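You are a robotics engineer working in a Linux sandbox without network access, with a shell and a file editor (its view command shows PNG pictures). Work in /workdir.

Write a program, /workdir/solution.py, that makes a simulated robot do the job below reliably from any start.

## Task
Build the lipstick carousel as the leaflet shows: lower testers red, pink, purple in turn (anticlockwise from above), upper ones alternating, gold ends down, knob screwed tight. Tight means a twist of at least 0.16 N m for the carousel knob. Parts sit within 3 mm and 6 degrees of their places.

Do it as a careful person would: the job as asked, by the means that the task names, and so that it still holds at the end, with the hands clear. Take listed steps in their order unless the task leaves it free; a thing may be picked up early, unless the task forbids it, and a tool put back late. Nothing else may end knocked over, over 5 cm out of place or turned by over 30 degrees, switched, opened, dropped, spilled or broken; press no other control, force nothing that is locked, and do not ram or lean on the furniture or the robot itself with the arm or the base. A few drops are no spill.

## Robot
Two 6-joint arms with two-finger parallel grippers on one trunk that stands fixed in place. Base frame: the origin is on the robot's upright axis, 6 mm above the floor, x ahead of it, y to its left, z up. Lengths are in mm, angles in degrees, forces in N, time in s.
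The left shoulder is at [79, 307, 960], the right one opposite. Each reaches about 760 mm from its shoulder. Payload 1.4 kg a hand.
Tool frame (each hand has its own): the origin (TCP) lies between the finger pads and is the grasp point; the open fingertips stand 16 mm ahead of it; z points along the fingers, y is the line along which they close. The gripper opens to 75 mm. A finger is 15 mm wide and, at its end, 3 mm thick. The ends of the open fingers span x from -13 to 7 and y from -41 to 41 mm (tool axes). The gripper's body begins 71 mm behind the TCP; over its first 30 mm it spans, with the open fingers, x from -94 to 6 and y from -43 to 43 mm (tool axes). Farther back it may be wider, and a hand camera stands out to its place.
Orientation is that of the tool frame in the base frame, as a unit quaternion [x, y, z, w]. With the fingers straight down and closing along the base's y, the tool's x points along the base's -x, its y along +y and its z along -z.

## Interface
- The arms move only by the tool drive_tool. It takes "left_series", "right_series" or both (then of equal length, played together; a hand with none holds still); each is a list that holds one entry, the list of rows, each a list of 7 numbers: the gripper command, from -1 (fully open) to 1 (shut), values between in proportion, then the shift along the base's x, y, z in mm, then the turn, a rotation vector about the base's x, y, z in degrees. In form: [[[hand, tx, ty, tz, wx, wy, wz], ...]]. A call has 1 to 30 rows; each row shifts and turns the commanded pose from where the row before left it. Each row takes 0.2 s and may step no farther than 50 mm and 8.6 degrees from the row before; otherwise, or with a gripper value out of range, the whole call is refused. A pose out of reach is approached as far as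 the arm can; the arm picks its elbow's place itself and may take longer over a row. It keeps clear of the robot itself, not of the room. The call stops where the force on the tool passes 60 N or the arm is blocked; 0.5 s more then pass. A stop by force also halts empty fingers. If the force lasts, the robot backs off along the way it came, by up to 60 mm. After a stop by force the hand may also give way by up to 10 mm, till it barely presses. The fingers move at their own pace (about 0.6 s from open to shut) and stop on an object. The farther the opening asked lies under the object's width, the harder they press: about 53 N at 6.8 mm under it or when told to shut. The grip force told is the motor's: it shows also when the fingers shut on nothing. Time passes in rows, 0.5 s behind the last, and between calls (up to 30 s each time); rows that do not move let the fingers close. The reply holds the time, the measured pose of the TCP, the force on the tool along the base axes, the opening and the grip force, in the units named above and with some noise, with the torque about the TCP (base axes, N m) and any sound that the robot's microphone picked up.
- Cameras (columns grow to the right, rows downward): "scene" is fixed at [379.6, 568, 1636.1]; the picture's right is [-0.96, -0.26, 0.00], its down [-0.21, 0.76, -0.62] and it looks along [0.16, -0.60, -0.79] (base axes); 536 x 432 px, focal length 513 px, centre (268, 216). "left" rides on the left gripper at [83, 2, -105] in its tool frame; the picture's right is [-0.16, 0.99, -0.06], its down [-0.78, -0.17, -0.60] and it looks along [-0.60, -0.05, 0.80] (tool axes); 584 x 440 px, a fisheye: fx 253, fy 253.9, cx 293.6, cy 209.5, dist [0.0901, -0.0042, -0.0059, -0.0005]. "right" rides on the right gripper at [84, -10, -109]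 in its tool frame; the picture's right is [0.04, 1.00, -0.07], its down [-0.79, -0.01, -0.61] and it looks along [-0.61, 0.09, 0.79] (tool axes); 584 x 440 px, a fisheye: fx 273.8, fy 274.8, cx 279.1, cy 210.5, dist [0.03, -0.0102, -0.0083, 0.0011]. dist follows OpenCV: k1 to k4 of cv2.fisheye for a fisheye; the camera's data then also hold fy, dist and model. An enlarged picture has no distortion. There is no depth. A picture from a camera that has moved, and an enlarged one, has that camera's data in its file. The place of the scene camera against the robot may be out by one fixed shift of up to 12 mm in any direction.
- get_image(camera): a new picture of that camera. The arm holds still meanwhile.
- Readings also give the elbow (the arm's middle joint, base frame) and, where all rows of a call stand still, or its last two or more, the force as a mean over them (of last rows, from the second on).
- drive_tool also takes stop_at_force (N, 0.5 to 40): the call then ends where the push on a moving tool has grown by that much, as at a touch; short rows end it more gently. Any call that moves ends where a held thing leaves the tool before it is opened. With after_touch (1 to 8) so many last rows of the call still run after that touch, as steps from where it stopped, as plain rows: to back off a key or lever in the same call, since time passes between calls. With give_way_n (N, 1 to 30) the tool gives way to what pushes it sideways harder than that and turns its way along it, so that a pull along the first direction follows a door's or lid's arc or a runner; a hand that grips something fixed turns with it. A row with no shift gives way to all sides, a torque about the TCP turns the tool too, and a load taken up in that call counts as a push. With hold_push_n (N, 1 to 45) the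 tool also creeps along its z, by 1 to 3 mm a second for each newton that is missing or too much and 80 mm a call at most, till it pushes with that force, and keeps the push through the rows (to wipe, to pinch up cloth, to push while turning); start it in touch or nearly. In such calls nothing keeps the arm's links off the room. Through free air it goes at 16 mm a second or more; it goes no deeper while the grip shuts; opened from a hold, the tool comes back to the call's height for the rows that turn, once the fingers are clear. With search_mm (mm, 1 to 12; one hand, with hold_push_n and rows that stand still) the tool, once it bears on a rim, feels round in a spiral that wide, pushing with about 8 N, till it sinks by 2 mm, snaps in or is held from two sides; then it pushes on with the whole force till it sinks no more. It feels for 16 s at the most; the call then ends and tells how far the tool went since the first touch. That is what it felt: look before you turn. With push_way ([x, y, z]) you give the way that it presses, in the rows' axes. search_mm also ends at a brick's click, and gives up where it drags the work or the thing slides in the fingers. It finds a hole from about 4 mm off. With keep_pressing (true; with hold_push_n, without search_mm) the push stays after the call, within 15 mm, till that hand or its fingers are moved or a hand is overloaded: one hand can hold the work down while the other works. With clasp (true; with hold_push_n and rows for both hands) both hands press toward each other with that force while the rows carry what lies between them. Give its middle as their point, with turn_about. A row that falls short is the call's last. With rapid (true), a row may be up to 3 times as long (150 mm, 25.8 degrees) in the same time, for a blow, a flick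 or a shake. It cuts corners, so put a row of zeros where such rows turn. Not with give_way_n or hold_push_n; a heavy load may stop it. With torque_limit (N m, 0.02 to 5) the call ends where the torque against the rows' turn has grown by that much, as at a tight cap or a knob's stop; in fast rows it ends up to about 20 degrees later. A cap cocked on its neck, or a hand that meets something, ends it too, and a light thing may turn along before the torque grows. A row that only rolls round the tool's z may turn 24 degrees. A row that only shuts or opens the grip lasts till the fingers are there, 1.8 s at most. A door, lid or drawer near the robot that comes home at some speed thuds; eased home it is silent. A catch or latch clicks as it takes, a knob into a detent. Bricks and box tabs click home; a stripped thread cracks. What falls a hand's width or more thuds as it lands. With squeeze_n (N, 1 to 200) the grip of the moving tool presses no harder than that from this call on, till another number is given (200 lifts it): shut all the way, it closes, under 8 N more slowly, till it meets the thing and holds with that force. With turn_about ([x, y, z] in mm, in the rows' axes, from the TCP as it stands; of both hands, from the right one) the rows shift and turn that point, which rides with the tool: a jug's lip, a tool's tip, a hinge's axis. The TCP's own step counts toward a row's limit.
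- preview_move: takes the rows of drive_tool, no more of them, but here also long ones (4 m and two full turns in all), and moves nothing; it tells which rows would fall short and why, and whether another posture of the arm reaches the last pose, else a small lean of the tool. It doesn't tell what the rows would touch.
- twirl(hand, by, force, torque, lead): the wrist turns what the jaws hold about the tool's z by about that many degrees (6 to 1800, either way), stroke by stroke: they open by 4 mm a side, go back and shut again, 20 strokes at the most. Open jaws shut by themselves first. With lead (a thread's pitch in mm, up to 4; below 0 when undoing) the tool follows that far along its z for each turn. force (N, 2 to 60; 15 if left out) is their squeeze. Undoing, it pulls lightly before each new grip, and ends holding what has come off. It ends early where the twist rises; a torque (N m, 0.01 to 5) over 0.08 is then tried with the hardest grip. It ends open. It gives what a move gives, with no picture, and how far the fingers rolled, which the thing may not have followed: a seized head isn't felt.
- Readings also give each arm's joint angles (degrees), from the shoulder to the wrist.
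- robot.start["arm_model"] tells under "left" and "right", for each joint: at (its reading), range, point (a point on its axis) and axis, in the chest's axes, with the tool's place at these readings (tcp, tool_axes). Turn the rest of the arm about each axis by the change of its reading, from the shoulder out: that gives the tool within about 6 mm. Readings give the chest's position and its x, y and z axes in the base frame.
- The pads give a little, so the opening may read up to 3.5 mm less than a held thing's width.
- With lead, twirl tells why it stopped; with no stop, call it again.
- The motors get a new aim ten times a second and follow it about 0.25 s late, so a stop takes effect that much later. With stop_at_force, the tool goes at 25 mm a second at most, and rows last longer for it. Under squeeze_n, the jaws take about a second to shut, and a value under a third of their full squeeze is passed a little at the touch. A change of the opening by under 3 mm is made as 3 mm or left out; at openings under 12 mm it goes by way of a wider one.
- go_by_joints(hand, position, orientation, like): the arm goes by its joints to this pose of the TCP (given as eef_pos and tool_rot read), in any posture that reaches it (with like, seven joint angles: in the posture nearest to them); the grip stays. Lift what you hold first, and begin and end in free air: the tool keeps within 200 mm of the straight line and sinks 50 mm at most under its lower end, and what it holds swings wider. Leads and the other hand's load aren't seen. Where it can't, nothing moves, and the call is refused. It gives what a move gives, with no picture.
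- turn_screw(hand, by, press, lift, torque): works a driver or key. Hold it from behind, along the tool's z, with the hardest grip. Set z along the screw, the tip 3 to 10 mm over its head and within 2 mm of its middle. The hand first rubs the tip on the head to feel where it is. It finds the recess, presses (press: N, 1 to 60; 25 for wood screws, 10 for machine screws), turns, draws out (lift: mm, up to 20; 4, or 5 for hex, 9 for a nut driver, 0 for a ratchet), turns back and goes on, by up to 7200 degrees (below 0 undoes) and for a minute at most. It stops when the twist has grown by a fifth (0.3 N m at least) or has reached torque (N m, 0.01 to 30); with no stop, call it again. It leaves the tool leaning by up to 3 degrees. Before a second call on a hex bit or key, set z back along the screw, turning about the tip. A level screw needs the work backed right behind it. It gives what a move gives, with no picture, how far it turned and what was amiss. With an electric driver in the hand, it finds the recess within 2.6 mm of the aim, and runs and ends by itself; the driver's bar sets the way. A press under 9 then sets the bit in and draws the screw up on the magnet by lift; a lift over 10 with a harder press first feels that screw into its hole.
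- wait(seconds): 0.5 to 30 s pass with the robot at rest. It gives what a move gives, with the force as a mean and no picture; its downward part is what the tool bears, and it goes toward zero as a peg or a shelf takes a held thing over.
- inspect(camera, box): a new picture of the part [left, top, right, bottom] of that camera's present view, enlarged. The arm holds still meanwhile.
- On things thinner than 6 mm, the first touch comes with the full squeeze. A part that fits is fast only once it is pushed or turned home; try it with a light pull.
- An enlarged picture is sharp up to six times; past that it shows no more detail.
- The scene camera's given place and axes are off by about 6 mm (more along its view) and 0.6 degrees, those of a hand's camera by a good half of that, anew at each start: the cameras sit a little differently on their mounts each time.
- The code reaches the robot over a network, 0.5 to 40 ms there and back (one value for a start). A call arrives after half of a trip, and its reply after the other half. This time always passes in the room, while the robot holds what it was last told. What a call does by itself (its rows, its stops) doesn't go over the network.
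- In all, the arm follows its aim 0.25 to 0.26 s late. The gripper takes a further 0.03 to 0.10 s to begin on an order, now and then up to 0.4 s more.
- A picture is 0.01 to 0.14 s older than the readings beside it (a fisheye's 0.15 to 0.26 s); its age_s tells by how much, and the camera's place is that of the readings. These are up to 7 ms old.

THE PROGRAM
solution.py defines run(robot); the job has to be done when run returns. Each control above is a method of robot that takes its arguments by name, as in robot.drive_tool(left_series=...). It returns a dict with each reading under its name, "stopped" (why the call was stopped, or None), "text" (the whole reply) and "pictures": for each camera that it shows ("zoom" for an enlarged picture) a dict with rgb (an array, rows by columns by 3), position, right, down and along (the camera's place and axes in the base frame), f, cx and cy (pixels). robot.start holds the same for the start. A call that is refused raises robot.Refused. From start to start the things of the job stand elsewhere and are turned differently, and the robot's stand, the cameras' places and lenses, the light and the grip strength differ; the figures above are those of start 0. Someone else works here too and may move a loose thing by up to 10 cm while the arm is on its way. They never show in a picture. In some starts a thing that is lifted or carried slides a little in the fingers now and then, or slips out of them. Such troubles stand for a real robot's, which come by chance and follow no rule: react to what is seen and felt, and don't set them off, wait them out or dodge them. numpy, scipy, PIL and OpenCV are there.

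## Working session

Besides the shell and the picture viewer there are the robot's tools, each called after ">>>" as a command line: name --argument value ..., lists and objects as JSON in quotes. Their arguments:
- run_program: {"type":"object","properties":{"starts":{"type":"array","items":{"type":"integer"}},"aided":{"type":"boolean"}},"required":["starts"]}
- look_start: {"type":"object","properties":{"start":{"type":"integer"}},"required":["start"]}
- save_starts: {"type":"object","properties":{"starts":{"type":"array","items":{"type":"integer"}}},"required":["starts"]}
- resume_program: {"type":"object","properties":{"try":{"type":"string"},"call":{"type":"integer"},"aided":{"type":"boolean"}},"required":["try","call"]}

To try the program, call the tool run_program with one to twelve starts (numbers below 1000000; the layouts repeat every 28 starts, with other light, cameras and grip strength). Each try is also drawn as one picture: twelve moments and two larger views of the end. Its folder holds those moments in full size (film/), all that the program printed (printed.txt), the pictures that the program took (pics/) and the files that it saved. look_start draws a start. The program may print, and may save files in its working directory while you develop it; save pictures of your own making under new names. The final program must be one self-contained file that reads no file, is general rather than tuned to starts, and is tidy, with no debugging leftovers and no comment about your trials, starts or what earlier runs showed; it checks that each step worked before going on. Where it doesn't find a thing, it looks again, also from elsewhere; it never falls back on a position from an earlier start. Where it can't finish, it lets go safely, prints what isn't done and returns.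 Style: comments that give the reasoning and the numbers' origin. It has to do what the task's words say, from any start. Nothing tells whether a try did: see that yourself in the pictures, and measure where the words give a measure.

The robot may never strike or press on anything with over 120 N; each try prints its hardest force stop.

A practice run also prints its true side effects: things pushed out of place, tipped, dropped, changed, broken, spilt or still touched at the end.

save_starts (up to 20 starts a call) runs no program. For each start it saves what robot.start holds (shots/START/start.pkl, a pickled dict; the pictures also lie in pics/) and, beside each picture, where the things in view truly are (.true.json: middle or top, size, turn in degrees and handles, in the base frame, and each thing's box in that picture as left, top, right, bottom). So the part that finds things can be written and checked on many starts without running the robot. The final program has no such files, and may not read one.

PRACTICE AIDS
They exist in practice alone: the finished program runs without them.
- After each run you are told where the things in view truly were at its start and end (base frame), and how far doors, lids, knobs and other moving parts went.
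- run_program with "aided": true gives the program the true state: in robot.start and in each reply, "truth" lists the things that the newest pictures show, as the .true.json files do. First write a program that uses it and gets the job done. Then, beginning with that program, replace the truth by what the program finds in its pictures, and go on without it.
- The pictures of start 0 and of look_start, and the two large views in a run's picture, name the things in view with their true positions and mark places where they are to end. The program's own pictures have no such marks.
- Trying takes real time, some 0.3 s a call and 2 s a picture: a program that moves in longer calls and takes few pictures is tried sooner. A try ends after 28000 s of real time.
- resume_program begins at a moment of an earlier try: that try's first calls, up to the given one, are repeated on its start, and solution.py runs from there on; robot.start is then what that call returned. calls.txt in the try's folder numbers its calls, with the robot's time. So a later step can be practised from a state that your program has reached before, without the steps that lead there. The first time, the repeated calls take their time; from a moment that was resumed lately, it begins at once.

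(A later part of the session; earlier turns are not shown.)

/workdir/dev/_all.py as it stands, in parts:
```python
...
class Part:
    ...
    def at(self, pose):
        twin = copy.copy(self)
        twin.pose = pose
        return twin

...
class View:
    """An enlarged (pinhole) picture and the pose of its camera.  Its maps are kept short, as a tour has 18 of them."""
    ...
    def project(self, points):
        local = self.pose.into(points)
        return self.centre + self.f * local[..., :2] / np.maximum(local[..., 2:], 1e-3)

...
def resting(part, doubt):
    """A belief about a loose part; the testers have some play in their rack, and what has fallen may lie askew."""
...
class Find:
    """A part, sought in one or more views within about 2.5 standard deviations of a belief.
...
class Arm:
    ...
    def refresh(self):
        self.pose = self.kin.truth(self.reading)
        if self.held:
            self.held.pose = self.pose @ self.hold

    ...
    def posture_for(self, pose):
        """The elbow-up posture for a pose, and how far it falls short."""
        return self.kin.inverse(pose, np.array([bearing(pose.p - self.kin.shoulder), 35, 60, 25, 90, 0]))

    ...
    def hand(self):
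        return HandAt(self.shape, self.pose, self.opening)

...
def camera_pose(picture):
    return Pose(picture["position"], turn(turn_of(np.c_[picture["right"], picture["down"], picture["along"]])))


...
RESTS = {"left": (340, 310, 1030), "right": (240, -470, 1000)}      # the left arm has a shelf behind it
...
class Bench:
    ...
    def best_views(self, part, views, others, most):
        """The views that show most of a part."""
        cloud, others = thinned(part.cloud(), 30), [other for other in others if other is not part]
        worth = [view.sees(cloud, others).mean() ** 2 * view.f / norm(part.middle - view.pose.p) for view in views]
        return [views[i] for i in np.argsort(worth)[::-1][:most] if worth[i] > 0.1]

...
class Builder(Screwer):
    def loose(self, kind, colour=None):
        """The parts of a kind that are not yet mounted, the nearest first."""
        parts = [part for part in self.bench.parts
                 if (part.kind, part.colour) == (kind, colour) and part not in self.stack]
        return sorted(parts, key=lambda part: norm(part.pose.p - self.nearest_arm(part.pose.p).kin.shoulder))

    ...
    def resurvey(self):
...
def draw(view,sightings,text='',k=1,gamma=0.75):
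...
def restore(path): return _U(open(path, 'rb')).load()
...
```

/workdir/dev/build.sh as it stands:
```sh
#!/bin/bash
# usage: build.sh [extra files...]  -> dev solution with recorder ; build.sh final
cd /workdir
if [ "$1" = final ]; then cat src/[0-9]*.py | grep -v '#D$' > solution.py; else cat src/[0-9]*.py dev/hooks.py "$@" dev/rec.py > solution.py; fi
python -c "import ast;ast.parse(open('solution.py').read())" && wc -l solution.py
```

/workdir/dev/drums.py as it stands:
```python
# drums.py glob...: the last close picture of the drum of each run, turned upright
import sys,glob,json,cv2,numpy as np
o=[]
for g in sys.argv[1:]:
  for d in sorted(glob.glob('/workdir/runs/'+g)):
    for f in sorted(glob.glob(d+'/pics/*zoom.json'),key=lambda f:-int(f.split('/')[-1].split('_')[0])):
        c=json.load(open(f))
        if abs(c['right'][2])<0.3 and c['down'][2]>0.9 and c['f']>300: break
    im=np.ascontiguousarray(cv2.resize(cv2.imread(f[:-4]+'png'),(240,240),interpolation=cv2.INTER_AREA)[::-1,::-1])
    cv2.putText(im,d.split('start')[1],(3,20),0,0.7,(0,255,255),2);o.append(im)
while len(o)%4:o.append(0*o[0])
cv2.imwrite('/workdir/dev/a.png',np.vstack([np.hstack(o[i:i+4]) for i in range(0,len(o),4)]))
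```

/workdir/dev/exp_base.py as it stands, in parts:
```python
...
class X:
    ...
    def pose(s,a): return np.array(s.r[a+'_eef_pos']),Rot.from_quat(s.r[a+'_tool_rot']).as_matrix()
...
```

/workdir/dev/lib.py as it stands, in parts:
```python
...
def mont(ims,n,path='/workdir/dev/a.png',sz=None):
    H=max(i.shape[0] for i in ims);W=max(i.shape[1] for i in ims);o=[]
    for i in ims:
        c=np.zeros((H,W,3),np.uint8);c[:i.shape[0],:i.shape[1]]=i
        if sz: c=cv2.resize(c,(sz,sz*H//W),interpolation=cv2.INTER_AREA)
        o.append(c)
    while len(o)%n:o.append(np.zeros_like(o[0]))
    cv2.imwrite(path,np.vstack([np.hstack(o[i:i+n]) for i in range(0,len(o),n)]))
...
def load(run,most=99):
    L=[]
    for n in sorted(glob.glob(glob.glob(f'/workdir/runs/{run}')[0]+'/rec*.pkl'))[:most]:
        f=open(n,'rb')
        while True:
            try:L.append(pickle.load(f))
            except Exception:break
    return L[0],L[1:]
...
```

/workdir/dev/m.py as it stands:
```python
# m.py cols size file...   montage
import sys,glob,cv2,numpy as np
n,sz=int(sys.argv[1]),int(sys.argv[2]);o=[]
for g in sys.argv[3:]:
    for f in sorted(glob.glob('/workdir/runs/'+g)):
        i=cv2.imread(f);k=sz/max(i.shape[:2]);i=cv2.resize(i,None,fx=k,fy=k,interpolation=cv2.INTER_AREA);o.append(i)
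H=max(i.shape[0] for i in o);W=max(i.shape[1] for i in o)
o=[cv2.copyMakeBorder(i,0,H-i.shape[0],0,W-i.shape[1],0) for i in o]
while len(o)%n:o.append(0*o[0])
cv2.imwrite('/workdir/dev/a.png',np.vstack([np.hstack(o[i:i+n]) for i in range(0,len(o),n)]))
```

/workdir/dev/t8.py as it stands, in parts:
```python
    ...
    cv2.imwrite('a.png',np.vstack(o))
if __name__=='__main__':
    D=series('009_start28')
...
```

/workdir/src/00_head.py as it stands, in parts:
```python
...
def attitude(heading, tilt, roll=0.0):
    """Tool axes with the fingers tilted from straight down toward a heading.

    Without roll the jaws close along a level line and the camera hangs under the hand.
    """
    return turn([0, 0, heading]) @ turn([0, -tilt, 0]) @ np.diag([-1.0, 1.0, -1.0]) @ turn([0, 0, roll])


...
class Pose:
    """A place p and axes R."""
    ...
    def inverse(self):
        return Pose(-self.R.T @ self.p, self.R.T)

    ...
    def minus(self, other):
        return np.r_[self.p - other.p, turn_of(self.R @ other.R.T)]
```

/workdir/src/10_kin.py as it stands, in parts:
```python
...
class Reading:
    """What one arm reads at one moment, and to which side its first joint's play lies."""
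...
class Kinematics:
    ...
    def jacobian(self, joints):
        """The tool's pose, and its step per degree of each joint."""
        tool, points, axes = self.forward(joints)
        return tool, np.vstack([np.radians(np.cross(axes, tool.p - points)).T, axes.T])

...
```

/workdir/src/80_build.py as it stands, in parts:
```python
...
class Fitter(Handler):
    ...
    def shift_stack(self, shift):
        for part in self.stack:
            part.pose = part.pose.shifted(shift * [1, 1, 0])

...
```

```bash
cd /workdir; ls runs/047_start143 runs/047_start143/film; python - <<'E'
import cv2,glob,numpy as np
print(cv2.imread('runs/047_start143/film.png').shape)
E
python dev/drums.py '047_*'; cp dev/a.png dev/b.png
```

```text
runs/047_start143:
calls.txt
film
film.png
pics
printed.txt
solution.py

runs/047_start143/film:
00_0s.png
01_41s.png
02_91s.png
03_146s.png
04_207s.png
05_289s.png
06_362s.png
07_498s.png
08_687s.png
09_893s.png
10_994s.png
11_1121s.png
(1000, 1280, 3)
```

View /workdir/dev/b.png

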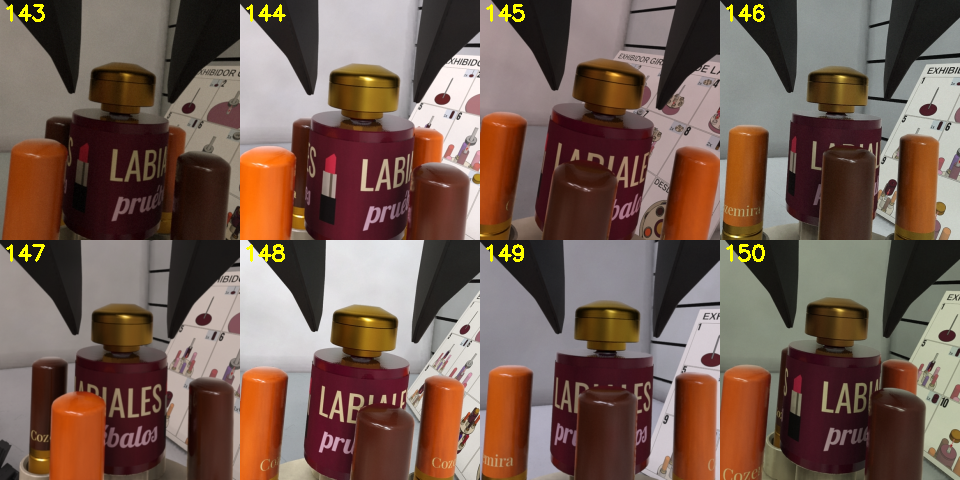

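View /workdir/runs/047_start150/film.png

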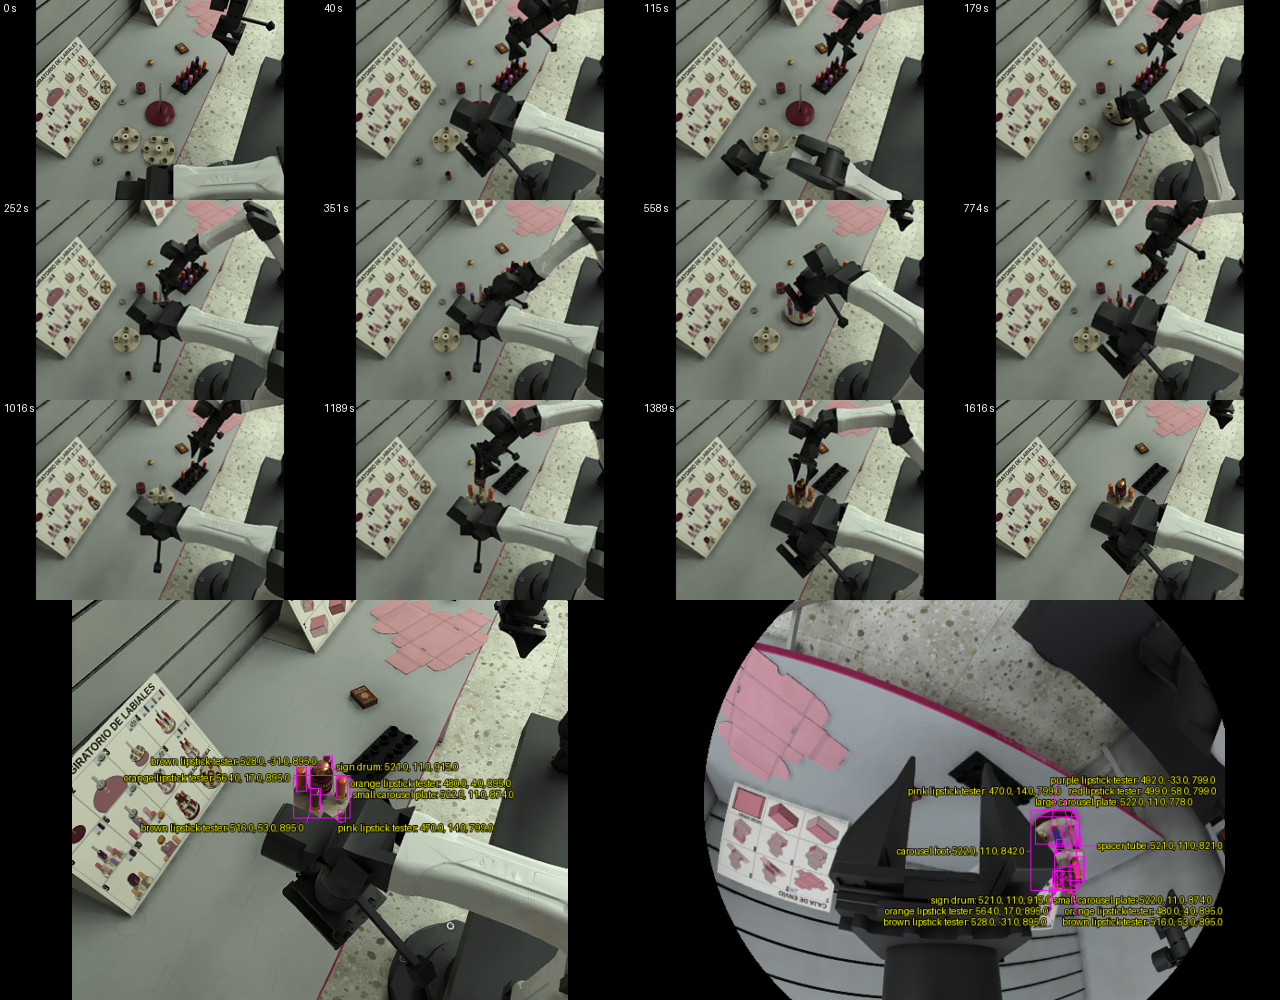

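```bash
cd /workdir; head -3 runs/047_start150/calls.txt | cut -c1-200; awk '{t=$2+0} t>540 && t<960' runs/047_start150/calls.txt | cut -c1-90 | grep -n "inspect\|get_image" | awk -F: '{print $2 $3 $4 $5}' | head -150
```

```text
1 2.6 s drive_tool
2 5.8 s drive_tool
3 5.8 s get_image
395 544.6 s inspect
397 548.8 s inspect
398 549.5 s get_image
400 551.0 s inspect
402 553.2 s inspect
404 555.4 s inspect
406 557.6 s inspect
408 560.4 s inspect
410 563.4 s inspect
412 566.0 s inspect
414 568.2 s inspect
416 571.0 s inspect
418 574.4 s get_image
419 574.4 s get_image
421 577.2 s inspect
423 579.4 s inspect
425 581.6 s inspect
427 583.8 s inspect
429 586.6 s inspect
431 589.4 s inspect
433 591.9 s inspect
435 594.1 s inspect
437 596.9 s inspect
439 601.1 s get_image
441 625.0 s inspect
444 634.4 s inspect
447 642.9 s inspect
449 647.0 s inspect
450 647.6 s get_image
452 649.1 s inspect
454 651.3 s inspect
456 653.5 s inspect
458 655.7 s inspect
460 658.5 s inspect
462 661.3 s inspect
464 663.9 s inspect
466 666.1 s inspect
468 668.9 s inspect
470 672.3 s get_image
471 672.3 s get_image
473 675.1 s inspect
475 677.2 s inspect
477 679.4 s inspect
479 681.6 s inspect
481 684.4 s inspect
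483 687.2 s inspect
485 689.8 s inspect
487 692.0 s inspect
489 694.8 s inspect
491 698.9 s get_image
493 720.4 s inspect
496 728.9 s inspect
499 737.2 s inspect
501 741.4 s inspect
502 742.0 s get_image
504 743.6 s inspect
506 746.0 s inspect
508 748.1 s inspect
510 750.3 s inspect
512 753.1 s inspect
514 756.1 s inspect
516 758.7 s inspect
518 760.9 s inspect
520 763.5 s inspect
522 766.9 s get_image
523 766.9 s get_image
525 769.7 s inspect
527 771.9 s inspect
529 774.1 s inspect
531 776.2 s inspect
533 779.0 s inspect
535 781.8 s inspect
537 784.4 s inspect
539 786.6 s inspect
541 789.4 s inspect
543 793.6 s get_image
545 816.6 s inspect
548 825.0 s inspect
551 832.6 s inspect
553 836.8 s inspect
554 837.4 s get_image
556 839.0 s inspect
558 841.4 s inspect
560 843.6 s inspect
562 845.8 s inspect
564 848.6 s inspect
566 851.6 s inspect
568 854.2 s inspect
570 856.4 s inspect
572 859.1 s inspect
574 862.6 s get_image
575 862.6 s get_image
577 865.4 s inspect
579 867.6 s inspect
581 869.8 s inspect
583 872.0 s inspect
585 874.8 s inspect
587 877.5 s inspect
589 880.2 s inspect
591 882.4 s inspect
593 885.1 s inspect
595 889.4 s get_image
597 913.0 s inspect
600 920.2 s inspect
604 931.9 s inspect
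605 931.9 s inspect
608 938.9 s inspect
610 940.9 s inspect
612 941.9 s inspect
614 943.0 s inspect
618 952.8 s inspect
619 952.9 s inspect
621 955.0 s inspect
622 955.0 s inspect
624 956.9 s inspect
625 957.0 s inspect
627 958.7 s inspect
628 958.8 s inspect
```

```bash
cd /workdir; python dev/m.py 4 450 $(for n in 339 342 393 395 441 444 447 493 496 499 545 551 597 608 610 614; do echo "047_start150/pics/${n}_zoom.png"; done); ls runs/047_start150/pics/3[3-9]*.png | tr '\n' ' ' | sed 's/runs.047_start150.pics.//g'
```

```text
330_zoom.png 331_zoom.png 336_zoom.png 337_zoom.png 342_zoom.png 344_zoom.png 349_zoom.png 350_zoom.png 352_zoom.png 353_zoom.png 355_zoom.png 356_zoom.png 358_zoom.png 359_zoom.png 361_zoom.png 362_zoom.png 364_zoom.png 365_zoom.png 370_zoom.png 371_zoom.png 375_zoom.png 376_zoom.png 379_right.png 382_zoom.png 384_zoom.png 386_zoom.png 388_zoom.png 390_zoom.png 393_zoom.png 395_zoom.png 397_zoom.png 399_zoom.png 
```

View /workdir/dev/a.png

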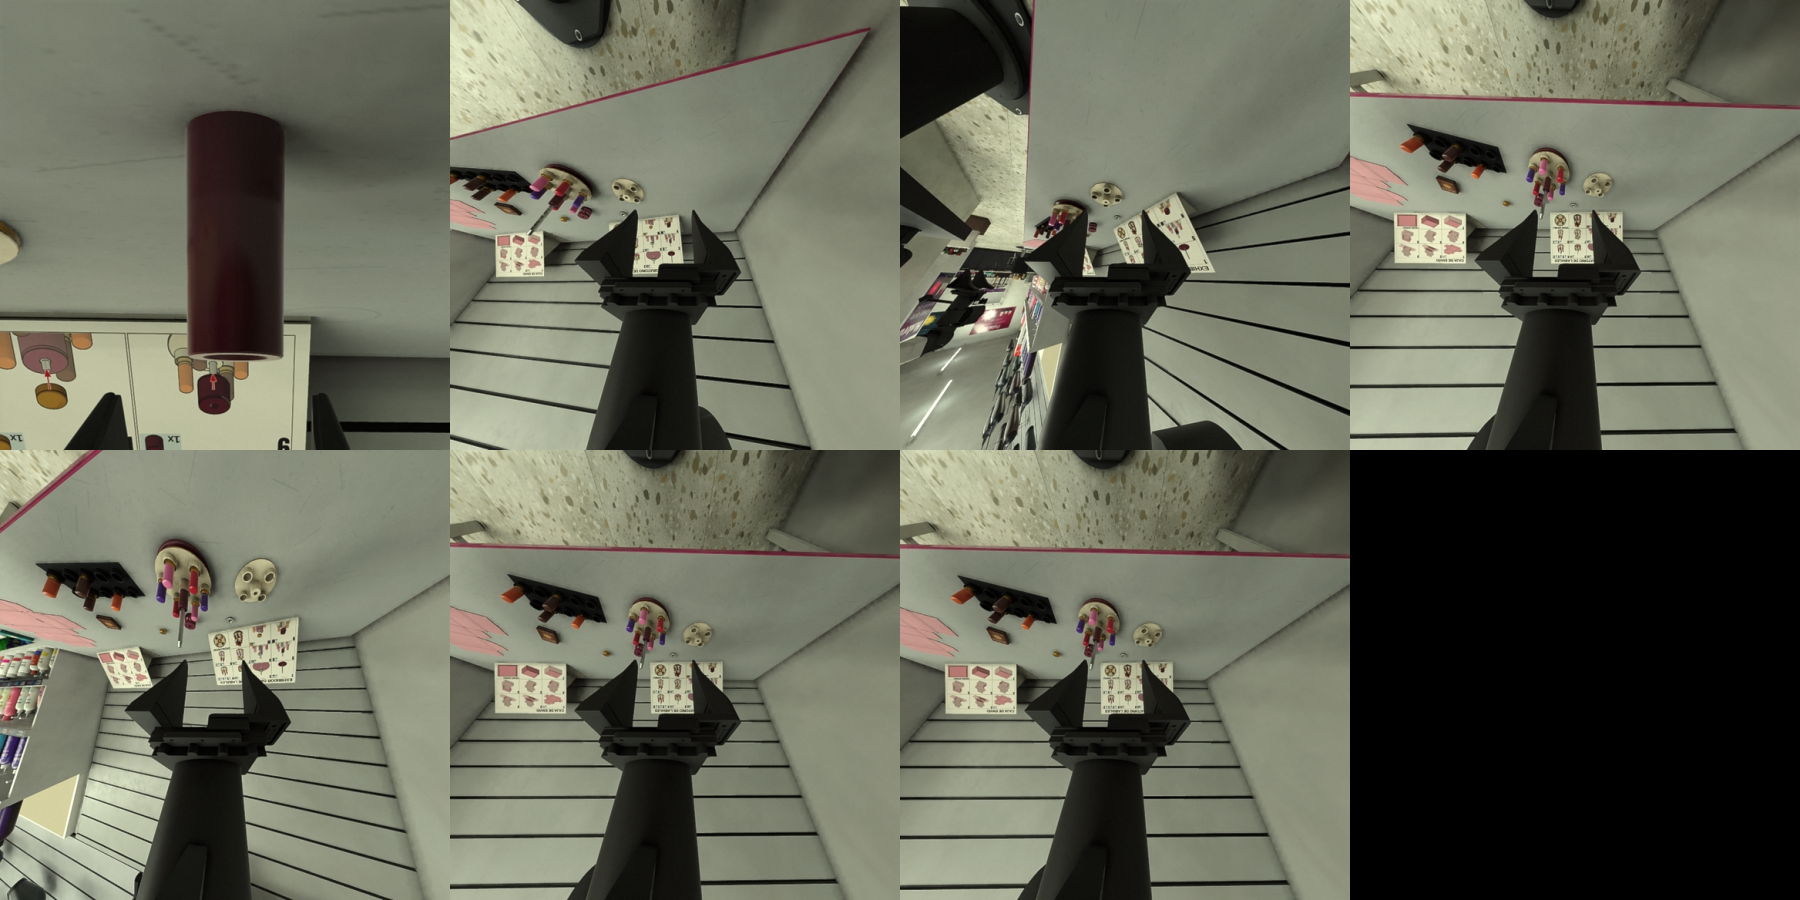

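```bash
cd /workdir; cat > dev/close.py <<'E'
# close.py run from to: the close pictures of an unrecorded run
import sys,glob,json,cv2,numpy as np
o=[]
for f in sorted(glob.glob('/workdir/runs/%s/pics/*zoom.json'%sys.argv[1]),key=lambda f:int(f.split('/')[-1].split('_')[0])):
    n=int(f.split('/')[-1].split('_')[0]);c=json.load(open(f))
    if int(sys.argv[2])<=n<=int(sys.argv[3]) and c['f']>float(sys.argv[4]):
        im=np.ascontiguousarray(cv2.resize(cv2.imread(f[:-4]+'png'),(360,360),interpolation=cv2.INTER_AREA)[::-1,::-1])
        cv2.putText(im,'%d %s'%(n,np.round(c['position']).astype(int)),(3,20),0,0.6,(0,255,255),2);o.append(im)
o=o[:25]
while len(o)%5:o.append(0*o[0])
cv2.imwrite('/workdir/dev/a.png',np.vstack([np.hstack(o[i:i+5]) for i in range(0,len(o),5)]))
E
python dev/close.py 047_start150 369 625 600
```

```text
(no output)
```

View /workdir/dev/a.png

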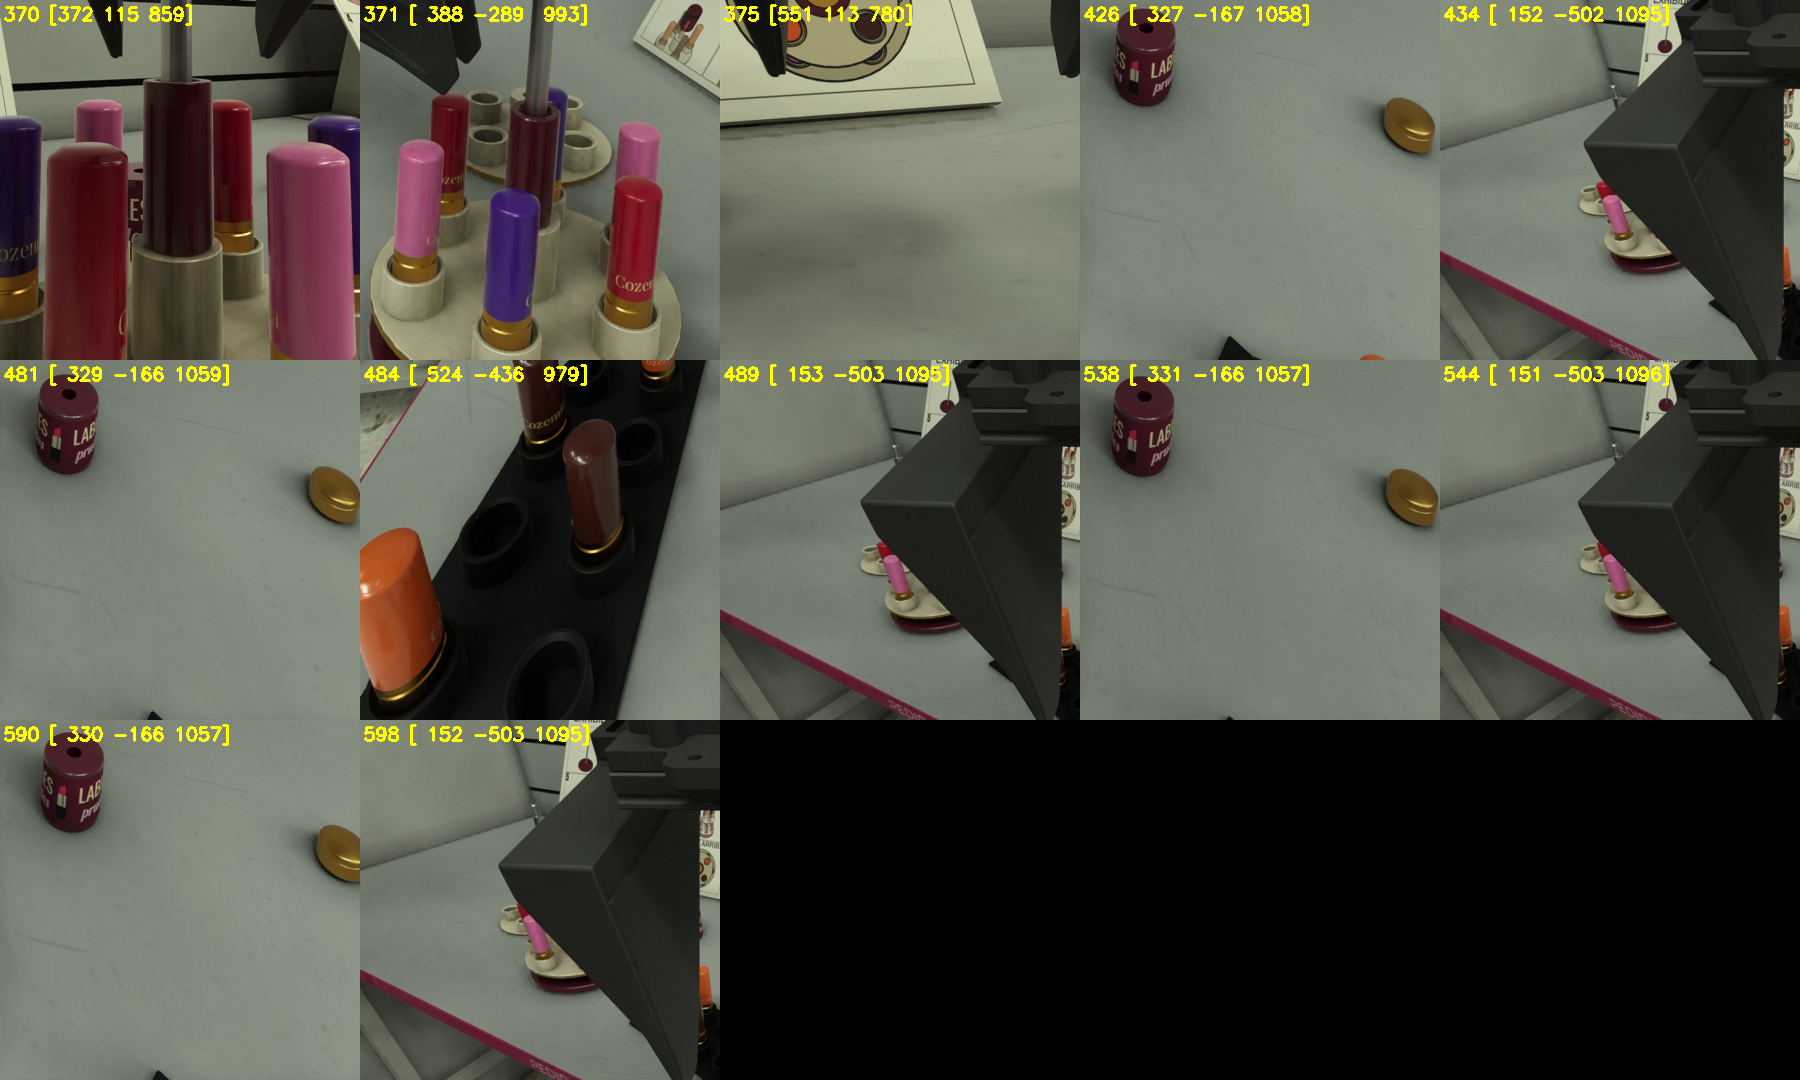

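```bash
cd /workdir; cat > dev/x_stop11.py <<'E'

_step=Builder.step
Builder.step=lambda s: _step(s) or len(s.stack)>10
E
dev/build.sh dev/x_stop11.py; python dev/close.py 047_start150 590 670 600
```

```text
2757 solution.py
```

View /workdir/dev/a.png

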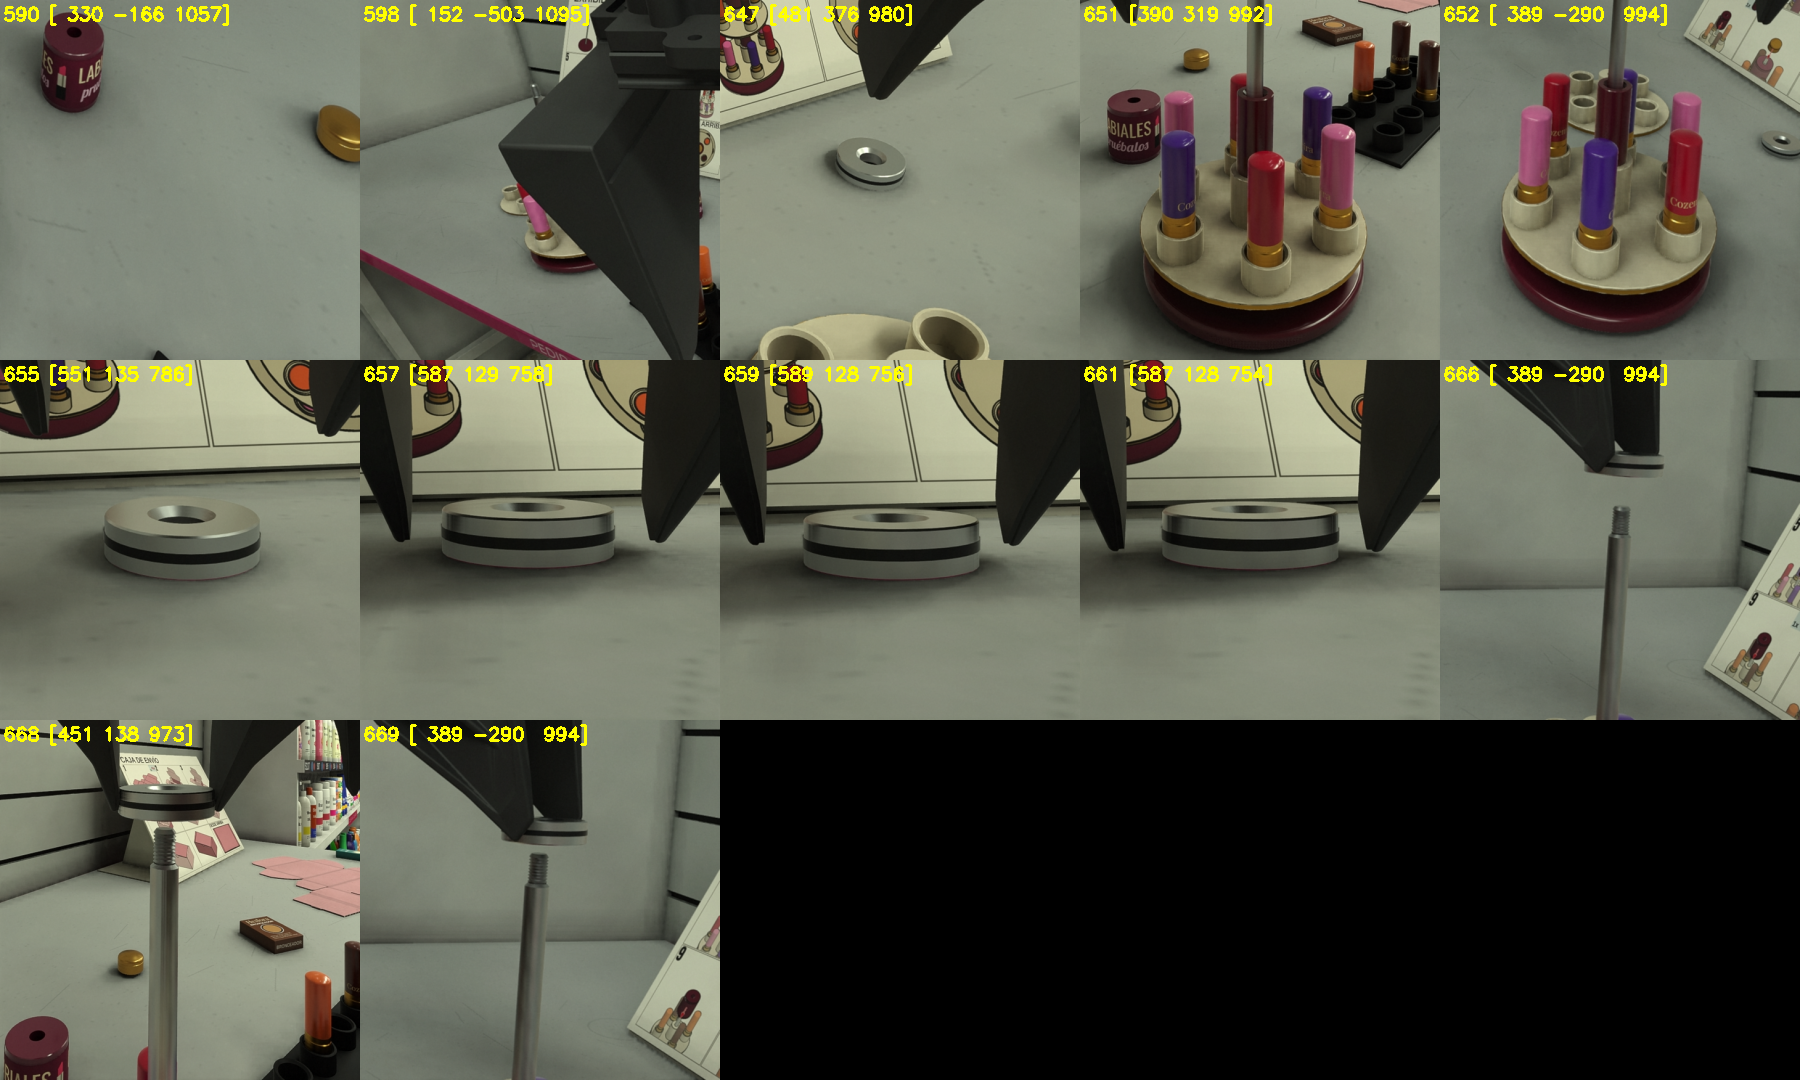

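>>> run_program --starts '[150]' --aided true

```text
start 150: the program ran to its end; ended at 463 s after 340 calls; force stops 0; side effects: none; picture: runs/048_start150/film.png
truly, at the start (base frame, mm): carousel foot middle [521.0, 14.0, 842.0], turned -89.0 degrees; thrust ring middle [715.0, 33.0, 737.0], turned -60.0 degrees; thrust ring middle [656.0, 328.0, 737.0], turned -89.0 degrees; large carousel plate middle [447.0, 184.0, 751.0], turned -99.0 degrees; spacer tube middle [507.0, 334.0, 758.0], turned -84.0 degrees; small carousel plate middle [598.0, 198.0, 751.0], turned -106.0 degrees; sign drum middle [665.0, -66.0, 756.0], turned -71.0 degrees; red lipstick tester middle [437.0, -285.0, 772.0], turned 111.0 degrees; pink lipstick tester middle [493.0, -255.0, 772.0], turned 63.0 degrees; purple lipstick tester middle [469.0, -161.0, 772.0], turned 11.0 degrees; red lipstick tester middle [515.0, -173.0, 772.0], turned -91.0 degrees; pink lipstick tester middle [459.0, -203.0, 772.0], turned 85.0 degrees; purple lipstick tester middle [471.0, -338.0, 772.0], turned 26.0 degrees; orange lipstick tester middle [504.0, -214.0, 772.0], turned 17.0 degrees; brown lipstick tester middle [448.0, -244.0, 772.0], turned 32.0 degrees; orange lipstick tester middle [426.0, -326.0, 772.0], turned 155.0 degrees
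truly, at the end (base frame, mm): carousel foot middle [527.0, 9.0, 842.0], turned -89.0 degrees; thrust ring middle [527.0, 9.0, 851.0], turned -68.0 degrees; large carousel plate middle [527.0, 9.0, 778.0], turned 119.0 degrees; spacer tube middle [528.0, 9.0, 821.0], turned -121.0 degrees; small carousel plate middle [598.0, 198.0, 751.0], turned -106.0 degrees; sign drum middle [665.0, -66.0, 756.0], turned -71.0 degrees; red lipstick tester middle [503.0, 55.0, 799.0], turned 11.0 degrees; pink lipstick tester middle [474.0, 10.0, 799.0], turned 95.0 degrees; purple lipstick tester middle [500.0, -36.0, 799.0], turned 91.0 degrees; red lipstick tester middle [553.0, -38.0, 799.0], turned 13.0 degrees; pink lipstick tester middle [580.0, 7.0, 799.0], turned -95.0 degrees; purple lipstick tester middle [556.0, 54.0, 799.0], turned -72.0 degrees; orange lipstick tester middle [503.0, -214.0, 772.0], turned 18.0 degrees; brown lipstick tester middle [447.0, -244.0, 772.0], turned 32.0 degrees; orange lipstick tester middle [426.0, -326.0, 772.0], turned 155.0 degrees; brown lipstick tester middle [482.0, -297.0, 772.0], turned -140.0 degrees
real 578 cpu 66 MB 378
```

```bash
cd /workdir/dev; ls ../runs/048_start150/ck_* | tr '\n' ' '; cat ../runs/047_start150/pics/382_zoom.json; cat > t67.py <<'E'
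from lib import *
def tours(run,B,a0,a1):
    V=[]
    for f in sorted(glob.glob('/workdir/runs/%s/pics/*zoom.json'%run),key=lambda f:int(f.split('/')[-1].split('_')[0])):
        n=int(f.split('/')[-1].split('_')[0]);c=json.load(open(f))
        if not(a0<=n<=a1 and c['f']<330): continue
        c['rgb']=cv2.imread(f[:-4]+'png')[:,:,::-1].copy();arm=B.left if c['position'][1]>0 else B.right
        tool=camera_pose(c)@arm.given_mount.inverse();q=arm.posture_for(tool)[0]
        for _ in range(8):
            p,J=arm.kin.jacobian(q);q=q+np.linalg.lstsq(J,tool.minus(p),rcond=None)[0]
        first=not V or V[-1].arm is not arm
        prev=arm.posture_for(Pose(RESTS[arm.side], attitude(-20 * arm.sign, 10)))[0] if first else arm.reading.joints
        arm.reading=Reading(q,np.sign(q[0]-prev[0]),75.);arm.refresh();o=arm.other
        o.reading=Reading(o.posture_for(Pose(RESTS[o.side], attitude(-20 * o.sign, 10)))[0],0,75.);o.refresh()
        v=View(c,arm.camera,arm.gains,[arm.hand(),o.hand()]);v.arm,v.reading=arm,arm.reading;V.append(v)
    return V
if __name__=='__main__':
    c=sorted(glob.glob('/workdir/runs/048_start150/ck_*'),key=lambda s:int(s.split('_')[-1][:-4]))
    b=restore(c[-1]);B=b.bench;b.shift_stack(np.array([-5.,2,0]));b.part=b.loose('ring')[0];print(b.part.pose.p)
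    V=tours('047_start150',B,380,424);print(len(V))
    B.steady_tour=lambda:V
    try:b.resurvey()
    except Exception as e:print(repr(e))
E
python t67.py | grep -v "candidate [^r]" | head -90
```

```text
../runs/048_start150/ck_105.pkl ../runs/048_start150/ck_130.pkl ../runs/048_start150/ck_155.pkl ../runs/048_start150/ck_185.pkl ../runs/048_start150/ck_218.pkl ../runs/048_start150/ck_241.pkl ../runs/048_start150/ck_278.pkl ../runs/048_start150/ck_308.pkl ../runs/048_start150/ck_50.pkl ../runs/048_start150/ck_80.pkl {"position": [257.5, 336.4, 1120.5], "right": [0.4175, 0.9081, -0.0321], "down": [0.5267, -0.213, 0.823], "along": [0.7405, -0.3604, -0.5672], "f": 136.1, "cx": 291.8, "cy": 291.8, "age_s": 0.177}[712.73  36.85 733.68]
18
 stack 0.60 0.60 [5.15 -1.17 0.03 -0.10 0.04 1.10]
   candidate ring [718.97 51.46 737.52] 0.01 0.00 0.00
   candidate ring [720.59 90.69 737.92] 0.00 0.45 0.45
   candidate ring [785.76 359.46 737.72] 0.02 0.35 0.35
   candidate ring [791.19 -21.16 737.62] 0.01 0.28 0.28
   candidate ring [787.50 281.28 738.11] 0.01 0.27 0.27
   candidate ring [791.50 164.05 738.06] 0.01 0.27 0.27
   candidate ring [781.03 207.82 737.73] 0.01 0.22 0.22
   candidate ring [342.31 -191.07 737.43] 0.01 0.30 0.30
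   candidate ring [336.72 -336.86 736.62] 0.01 0.32 0.32
   candidate ring [339.38 99.94 737.49] 0.01 0.33 0.33
   candidate ring [344.85 19.76 737.30] 0.00 0.26 0.26
   candidate ring [327.64 -431.18 737.56] 0.00 0.28 0.28
   candidate ring [658.80 -73.74 737.79] 0.01 0.73 0.73
   candidate ring [344.12 173.05 737.59] 0.01 0.26 0.26
   candidate ring [335.68 -290.11 737.44] 0.00 0.27 0.27
   candidate ring [336.13 -34.43 736.75] 0.00 0.26 0.26
   candidate ring [341.81 -83.47 737.74] 0.00 0.33 0.33
   candidate ring [550.66 -34.65 739.35] 0.01 0.37 0.37
   candidate ring [344.61 -232.54 737.35] 0.01 0.25 0.25
   candidate ring [338.34 -382.80 737.35] 0.01 0.28 0.28
   candidate ring [348.48 244.32 737.22] 0.00 0.16 0.16
   candidate ring [718.01 94.75 741.40] 0.01 0.44 0.44
   candidate ring [783.04 360.15 741.41] 0.01 0.35 0.35
   candidate ring [789.03 -22.68 741.44] 0.00 0.29 0.29
   candidate ring [642.12 183.35 741.90] 0.00 0.22 0.22
   candidate ring [782.41 282.64 741.84] 0.01 0.27 0.27
   candidate ring [787.26 167.24 741.77] 0.01 0.28 0.28
   candidate ring [781.12 217.78 741.77] 0.00 0.29 0.29
   candidate ring [615.08 248.41 741.63] 0.01 0.36 0.36
   candidate ring [416.08 -331.59 741.71] 0.00 0.39 0.39
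   candidate ring [426.77 -255.87 741.62] 0.00 0.00 0.00
   candidate ring [475.96 -338.13 741.63] 0.01 0.54 0.54
   candidate ring [549.98 214.19 741.74] 0.01 0.24 0.24
   candidate ring [464.50 -148.59 741.78] 0.00 0.38 0.38
   candidate ring [588.65 148.64 739.55] 0.01 0.32 0.32
   candidate ring [523.28 -162.53 741.95] 0.00 0.50 0.50
   candidate ring [321.43 -329.96 741.40] 0.01 0.33 0.33
   candidate ring [332.07 -182.16 740.65] 0.00 0.26 0.26
   candidate ring [338.77 104.66 741.57] 0.01 0.35 0.35
   candidate ring [497.71 -268.38 741.80] 0.00 0.37 0.37
   candidate ring [327.48 -430.54 741.31] 0.01 0.28 0.28
   candidate ring [780.56 -565.91 756.89] 0.01 0.39 0.39
   candidate ring [780.87 364.73 755.49] 0.03 0.31 0.31
   candidate ring [765.45 285.42 756.37] 0.01 0.26 0.26
   candidate ring [790.59 -26.78 754.54] 0.02 0.34 0.34
   candidate ring [758.46 23.22 757.14] 0.01 0.25 0.25
   candidate ring [769.93 165.41 756.84] 0.00 0.25 0.25
   candidate ring [634.84 207.48 755.74] 0.02 0.26 0.26
   candidate ring [763.05 218.70 756.66] 0.00 0.22 0.22
   candidate ring [787.76 70.60 755.46] 0.02 0.27 0.27
   candidate ring [470.65 -345.60 756.85] 0.01 0.47 0.47
   candidate ring [549.07 229.86 756.66] 0.00 0.24 0.24
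   candidate ring [466.90 -159.36 755.18] 0.01 0.48 0.48
   candidate ring [509.43 -170.53 755.86] 0.01 0.53 0.53
   candidate ring [422.06 -259.76 756.00] 0.00 0.07 0.07
   candidate ring [493.69 -266.52 757.15] 0.01 0.26 0.26
   candidate ring [444.60 -180.52 755.34] 0.00 0.14 0.14
   candidate ring [416.29 -336.36 755.91] 0.00 0.30 0.30
   candidate ring [337.92 106.34 757.16] 0.02 0.35 0.35
   candidate ring [330.26 -80.77 756.70] 0.01 0.32 0.32
   candidate ring [330.15 -195.82 756.68] 0.00 0.29 0.29
   candidate ring [803.06 391.94 768.88] 0.00 0.00 0.00
   candidate ring [764.28 -561.41 768.98] 0.01 0.40 0.40
   candidate ring [750.99 276.80 769.26] 0.02 0.19 0.19
   candidate ring [745.40 36.68 768.72] 0.01 0.25 0.25
   candidate ring [745.57 96.56 768.89] 0.01 0.29 0.29
   candidate ring [751.36 163.95 769.16] 0.00 0.15 0.15
   candidate ring [625.81 216.85 768.23] 0.01 0.24 0.24
   candidate ring [806.10 71.74 768.23] 0.01 0.00 0.00
   candidate ring [755.49 364.97 768.74] 0.01 0.30 0.30
   candidate ring [805.00 160.40 769.07] 0.01 0.00 0.00
   candidate ring [471.35 -348.53 768.48] 0.01 0.44 0.44
   candidate ring [467.34 -180.67 767.37] 0.01 0.32 0.32
   candidate ring [499.81 -257.54 769.10] 0.00 0.19 0.19
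   candidate ring [323.93 -185.63 769.08] 0.01 0.24 0.24
   candidate ring [336.40 99.63 769.17] 0.01 0.33 0.33
   candidate ring [695.20 -36.40 766.97] 0.02 0.19 0.19
   candidate ring [527.61 -51.16 769.24] 0.00 0.36 0.36
   candidate ring [333.97 -114.53 768.68] 0.00 0.29 0.29
   candidate ring [502.28 -171.59 768.12] 0.01 0.55 0.55
   candidate ring [327.66 -83.17 769.17] 0.01 0.32 0.32
   candidate ring [794.02 -568.64 747.85] 55.78 0.50 0.00
   candidate ring [793.06 382.27 754.03] 89.52 0.54 0.50
   candidate ring [718.90 95.46 744.68] 91.01 0.30 0.27
   candidate ring [802.00 -551.89 760.64] 101.25 0.45 0.00
   candidate ring [789.12 381.88 753.96] 97.52 0.54 0.50
   candidate ring [767.03 282.77 749.26] 50.18 0.58 0.00
```

```bash
cd /workdir/dev; python t67.py | grep -v "candidate ring" | head -30; cat > t68.py <<'E'
from t67 import *
c=sorted(glob.glob('/workdir/runs/048_start150/ck_*'),key=lambda s:int(s.split('_')[-1][:-4]))
b=restore(c[-1]);B=b.bench;part=b.loose('ring')[0]
V=tours('047_start150',B,380,424);others=[p for p in B.parts if p is not part and p.kind!='socket'];ims=[]
for xy in ((720,91),(658.8,-73.7)):
    t=part.at(Pose([*xy,B.table]));W=B.best_views(t,V,others,6)
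    for v in W:
        f=Find([v],t,resting(t,2.0),others);print(v.arm.side,v.pose.p,f.part.pose.p,f.edges,f.fit,f.paints,f.score,[len(s.points) for s in f.sightings])
        im=draw(v,f.sightings,k=6)[::-1,::-1];x,y=(6*v.project(t.middle)).astype(int);ims.append(im[max(y-150,0):y+150,max(x-150,0):x+150][::-1,::-1])
mont(ims,6)
E
python t68.py
```

```text
[712.73  36.85 733.68]
18
   candidate large plate [603.09 214.79 777.62] 0.01 0.29 0.29
   candidate large plate [817.96 333.43 778.57] 0.01 0.14 0.14
   candidate large plate [314.36 237.64 778.67] 0.01 0.19 0.19
 stack 0.60 0.60 [5.15 -1.17 0.03 -0.10 0.04 1.10]
   candidate small plate [598.84 196.61 750.40] 0.04 0.61 0.61
   candidate drum [667.08 -64.80 754.81] 0.02 0.74 0.74
   candidate orange tester [426.79 -325.84 771.81] 0.49 0.84 0.84
   candidate brown tester [447.96 -243.12 771.45] 1.20 0.68 0.68
   candidate orange tester [504.28 -214.26 771.17] 0.80 0.83 0.83
   candidate brown tester [482.54 -297.98 774.49] 0.78 0.82 0.82
   candidate knob [706.11 -251.35 743.84] 0.03 0.79 0.79
AttributeError("'NoneType' object has no attribute 'Refused'")
left [490.07 373.33 986.61] [721.77  90.39 733.1 ] 0.37928223609924316 0.5238095238095238 0.693400651216507 0.48330170344540313 [42]
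left [530.76 440.08 979.12] [720.68  89.89 733.17] 0.2883070111274719 0.47619047619047616 0.6651560664176941 0.40778966182158016 [42]
left [ 331.06  176.38 1062.73] [721.37  91.06 733.1 ] 0.3283666670322418 0.75 0.636067733168602 0.48290490570362804 [40]
left [ 339.47  215.79 1099.56] [721.43  92.45 733.02] 0.41912809014320374 0.65 0.540603656321764 0.5087175743711263 [40]
left [ 455.46  478.06 1014.09] [723.    98.31 732.7 ] 0.40084993839263916 0.7560975609756098 0.5 0.5084239989939177 [41]
left [ 289.17  105.35 1099.98] [719.52  93.11 733.05] 0.30483072996139526 0.7272727272727273 0.5048014409840107 0.43994064742659117 [44]
```

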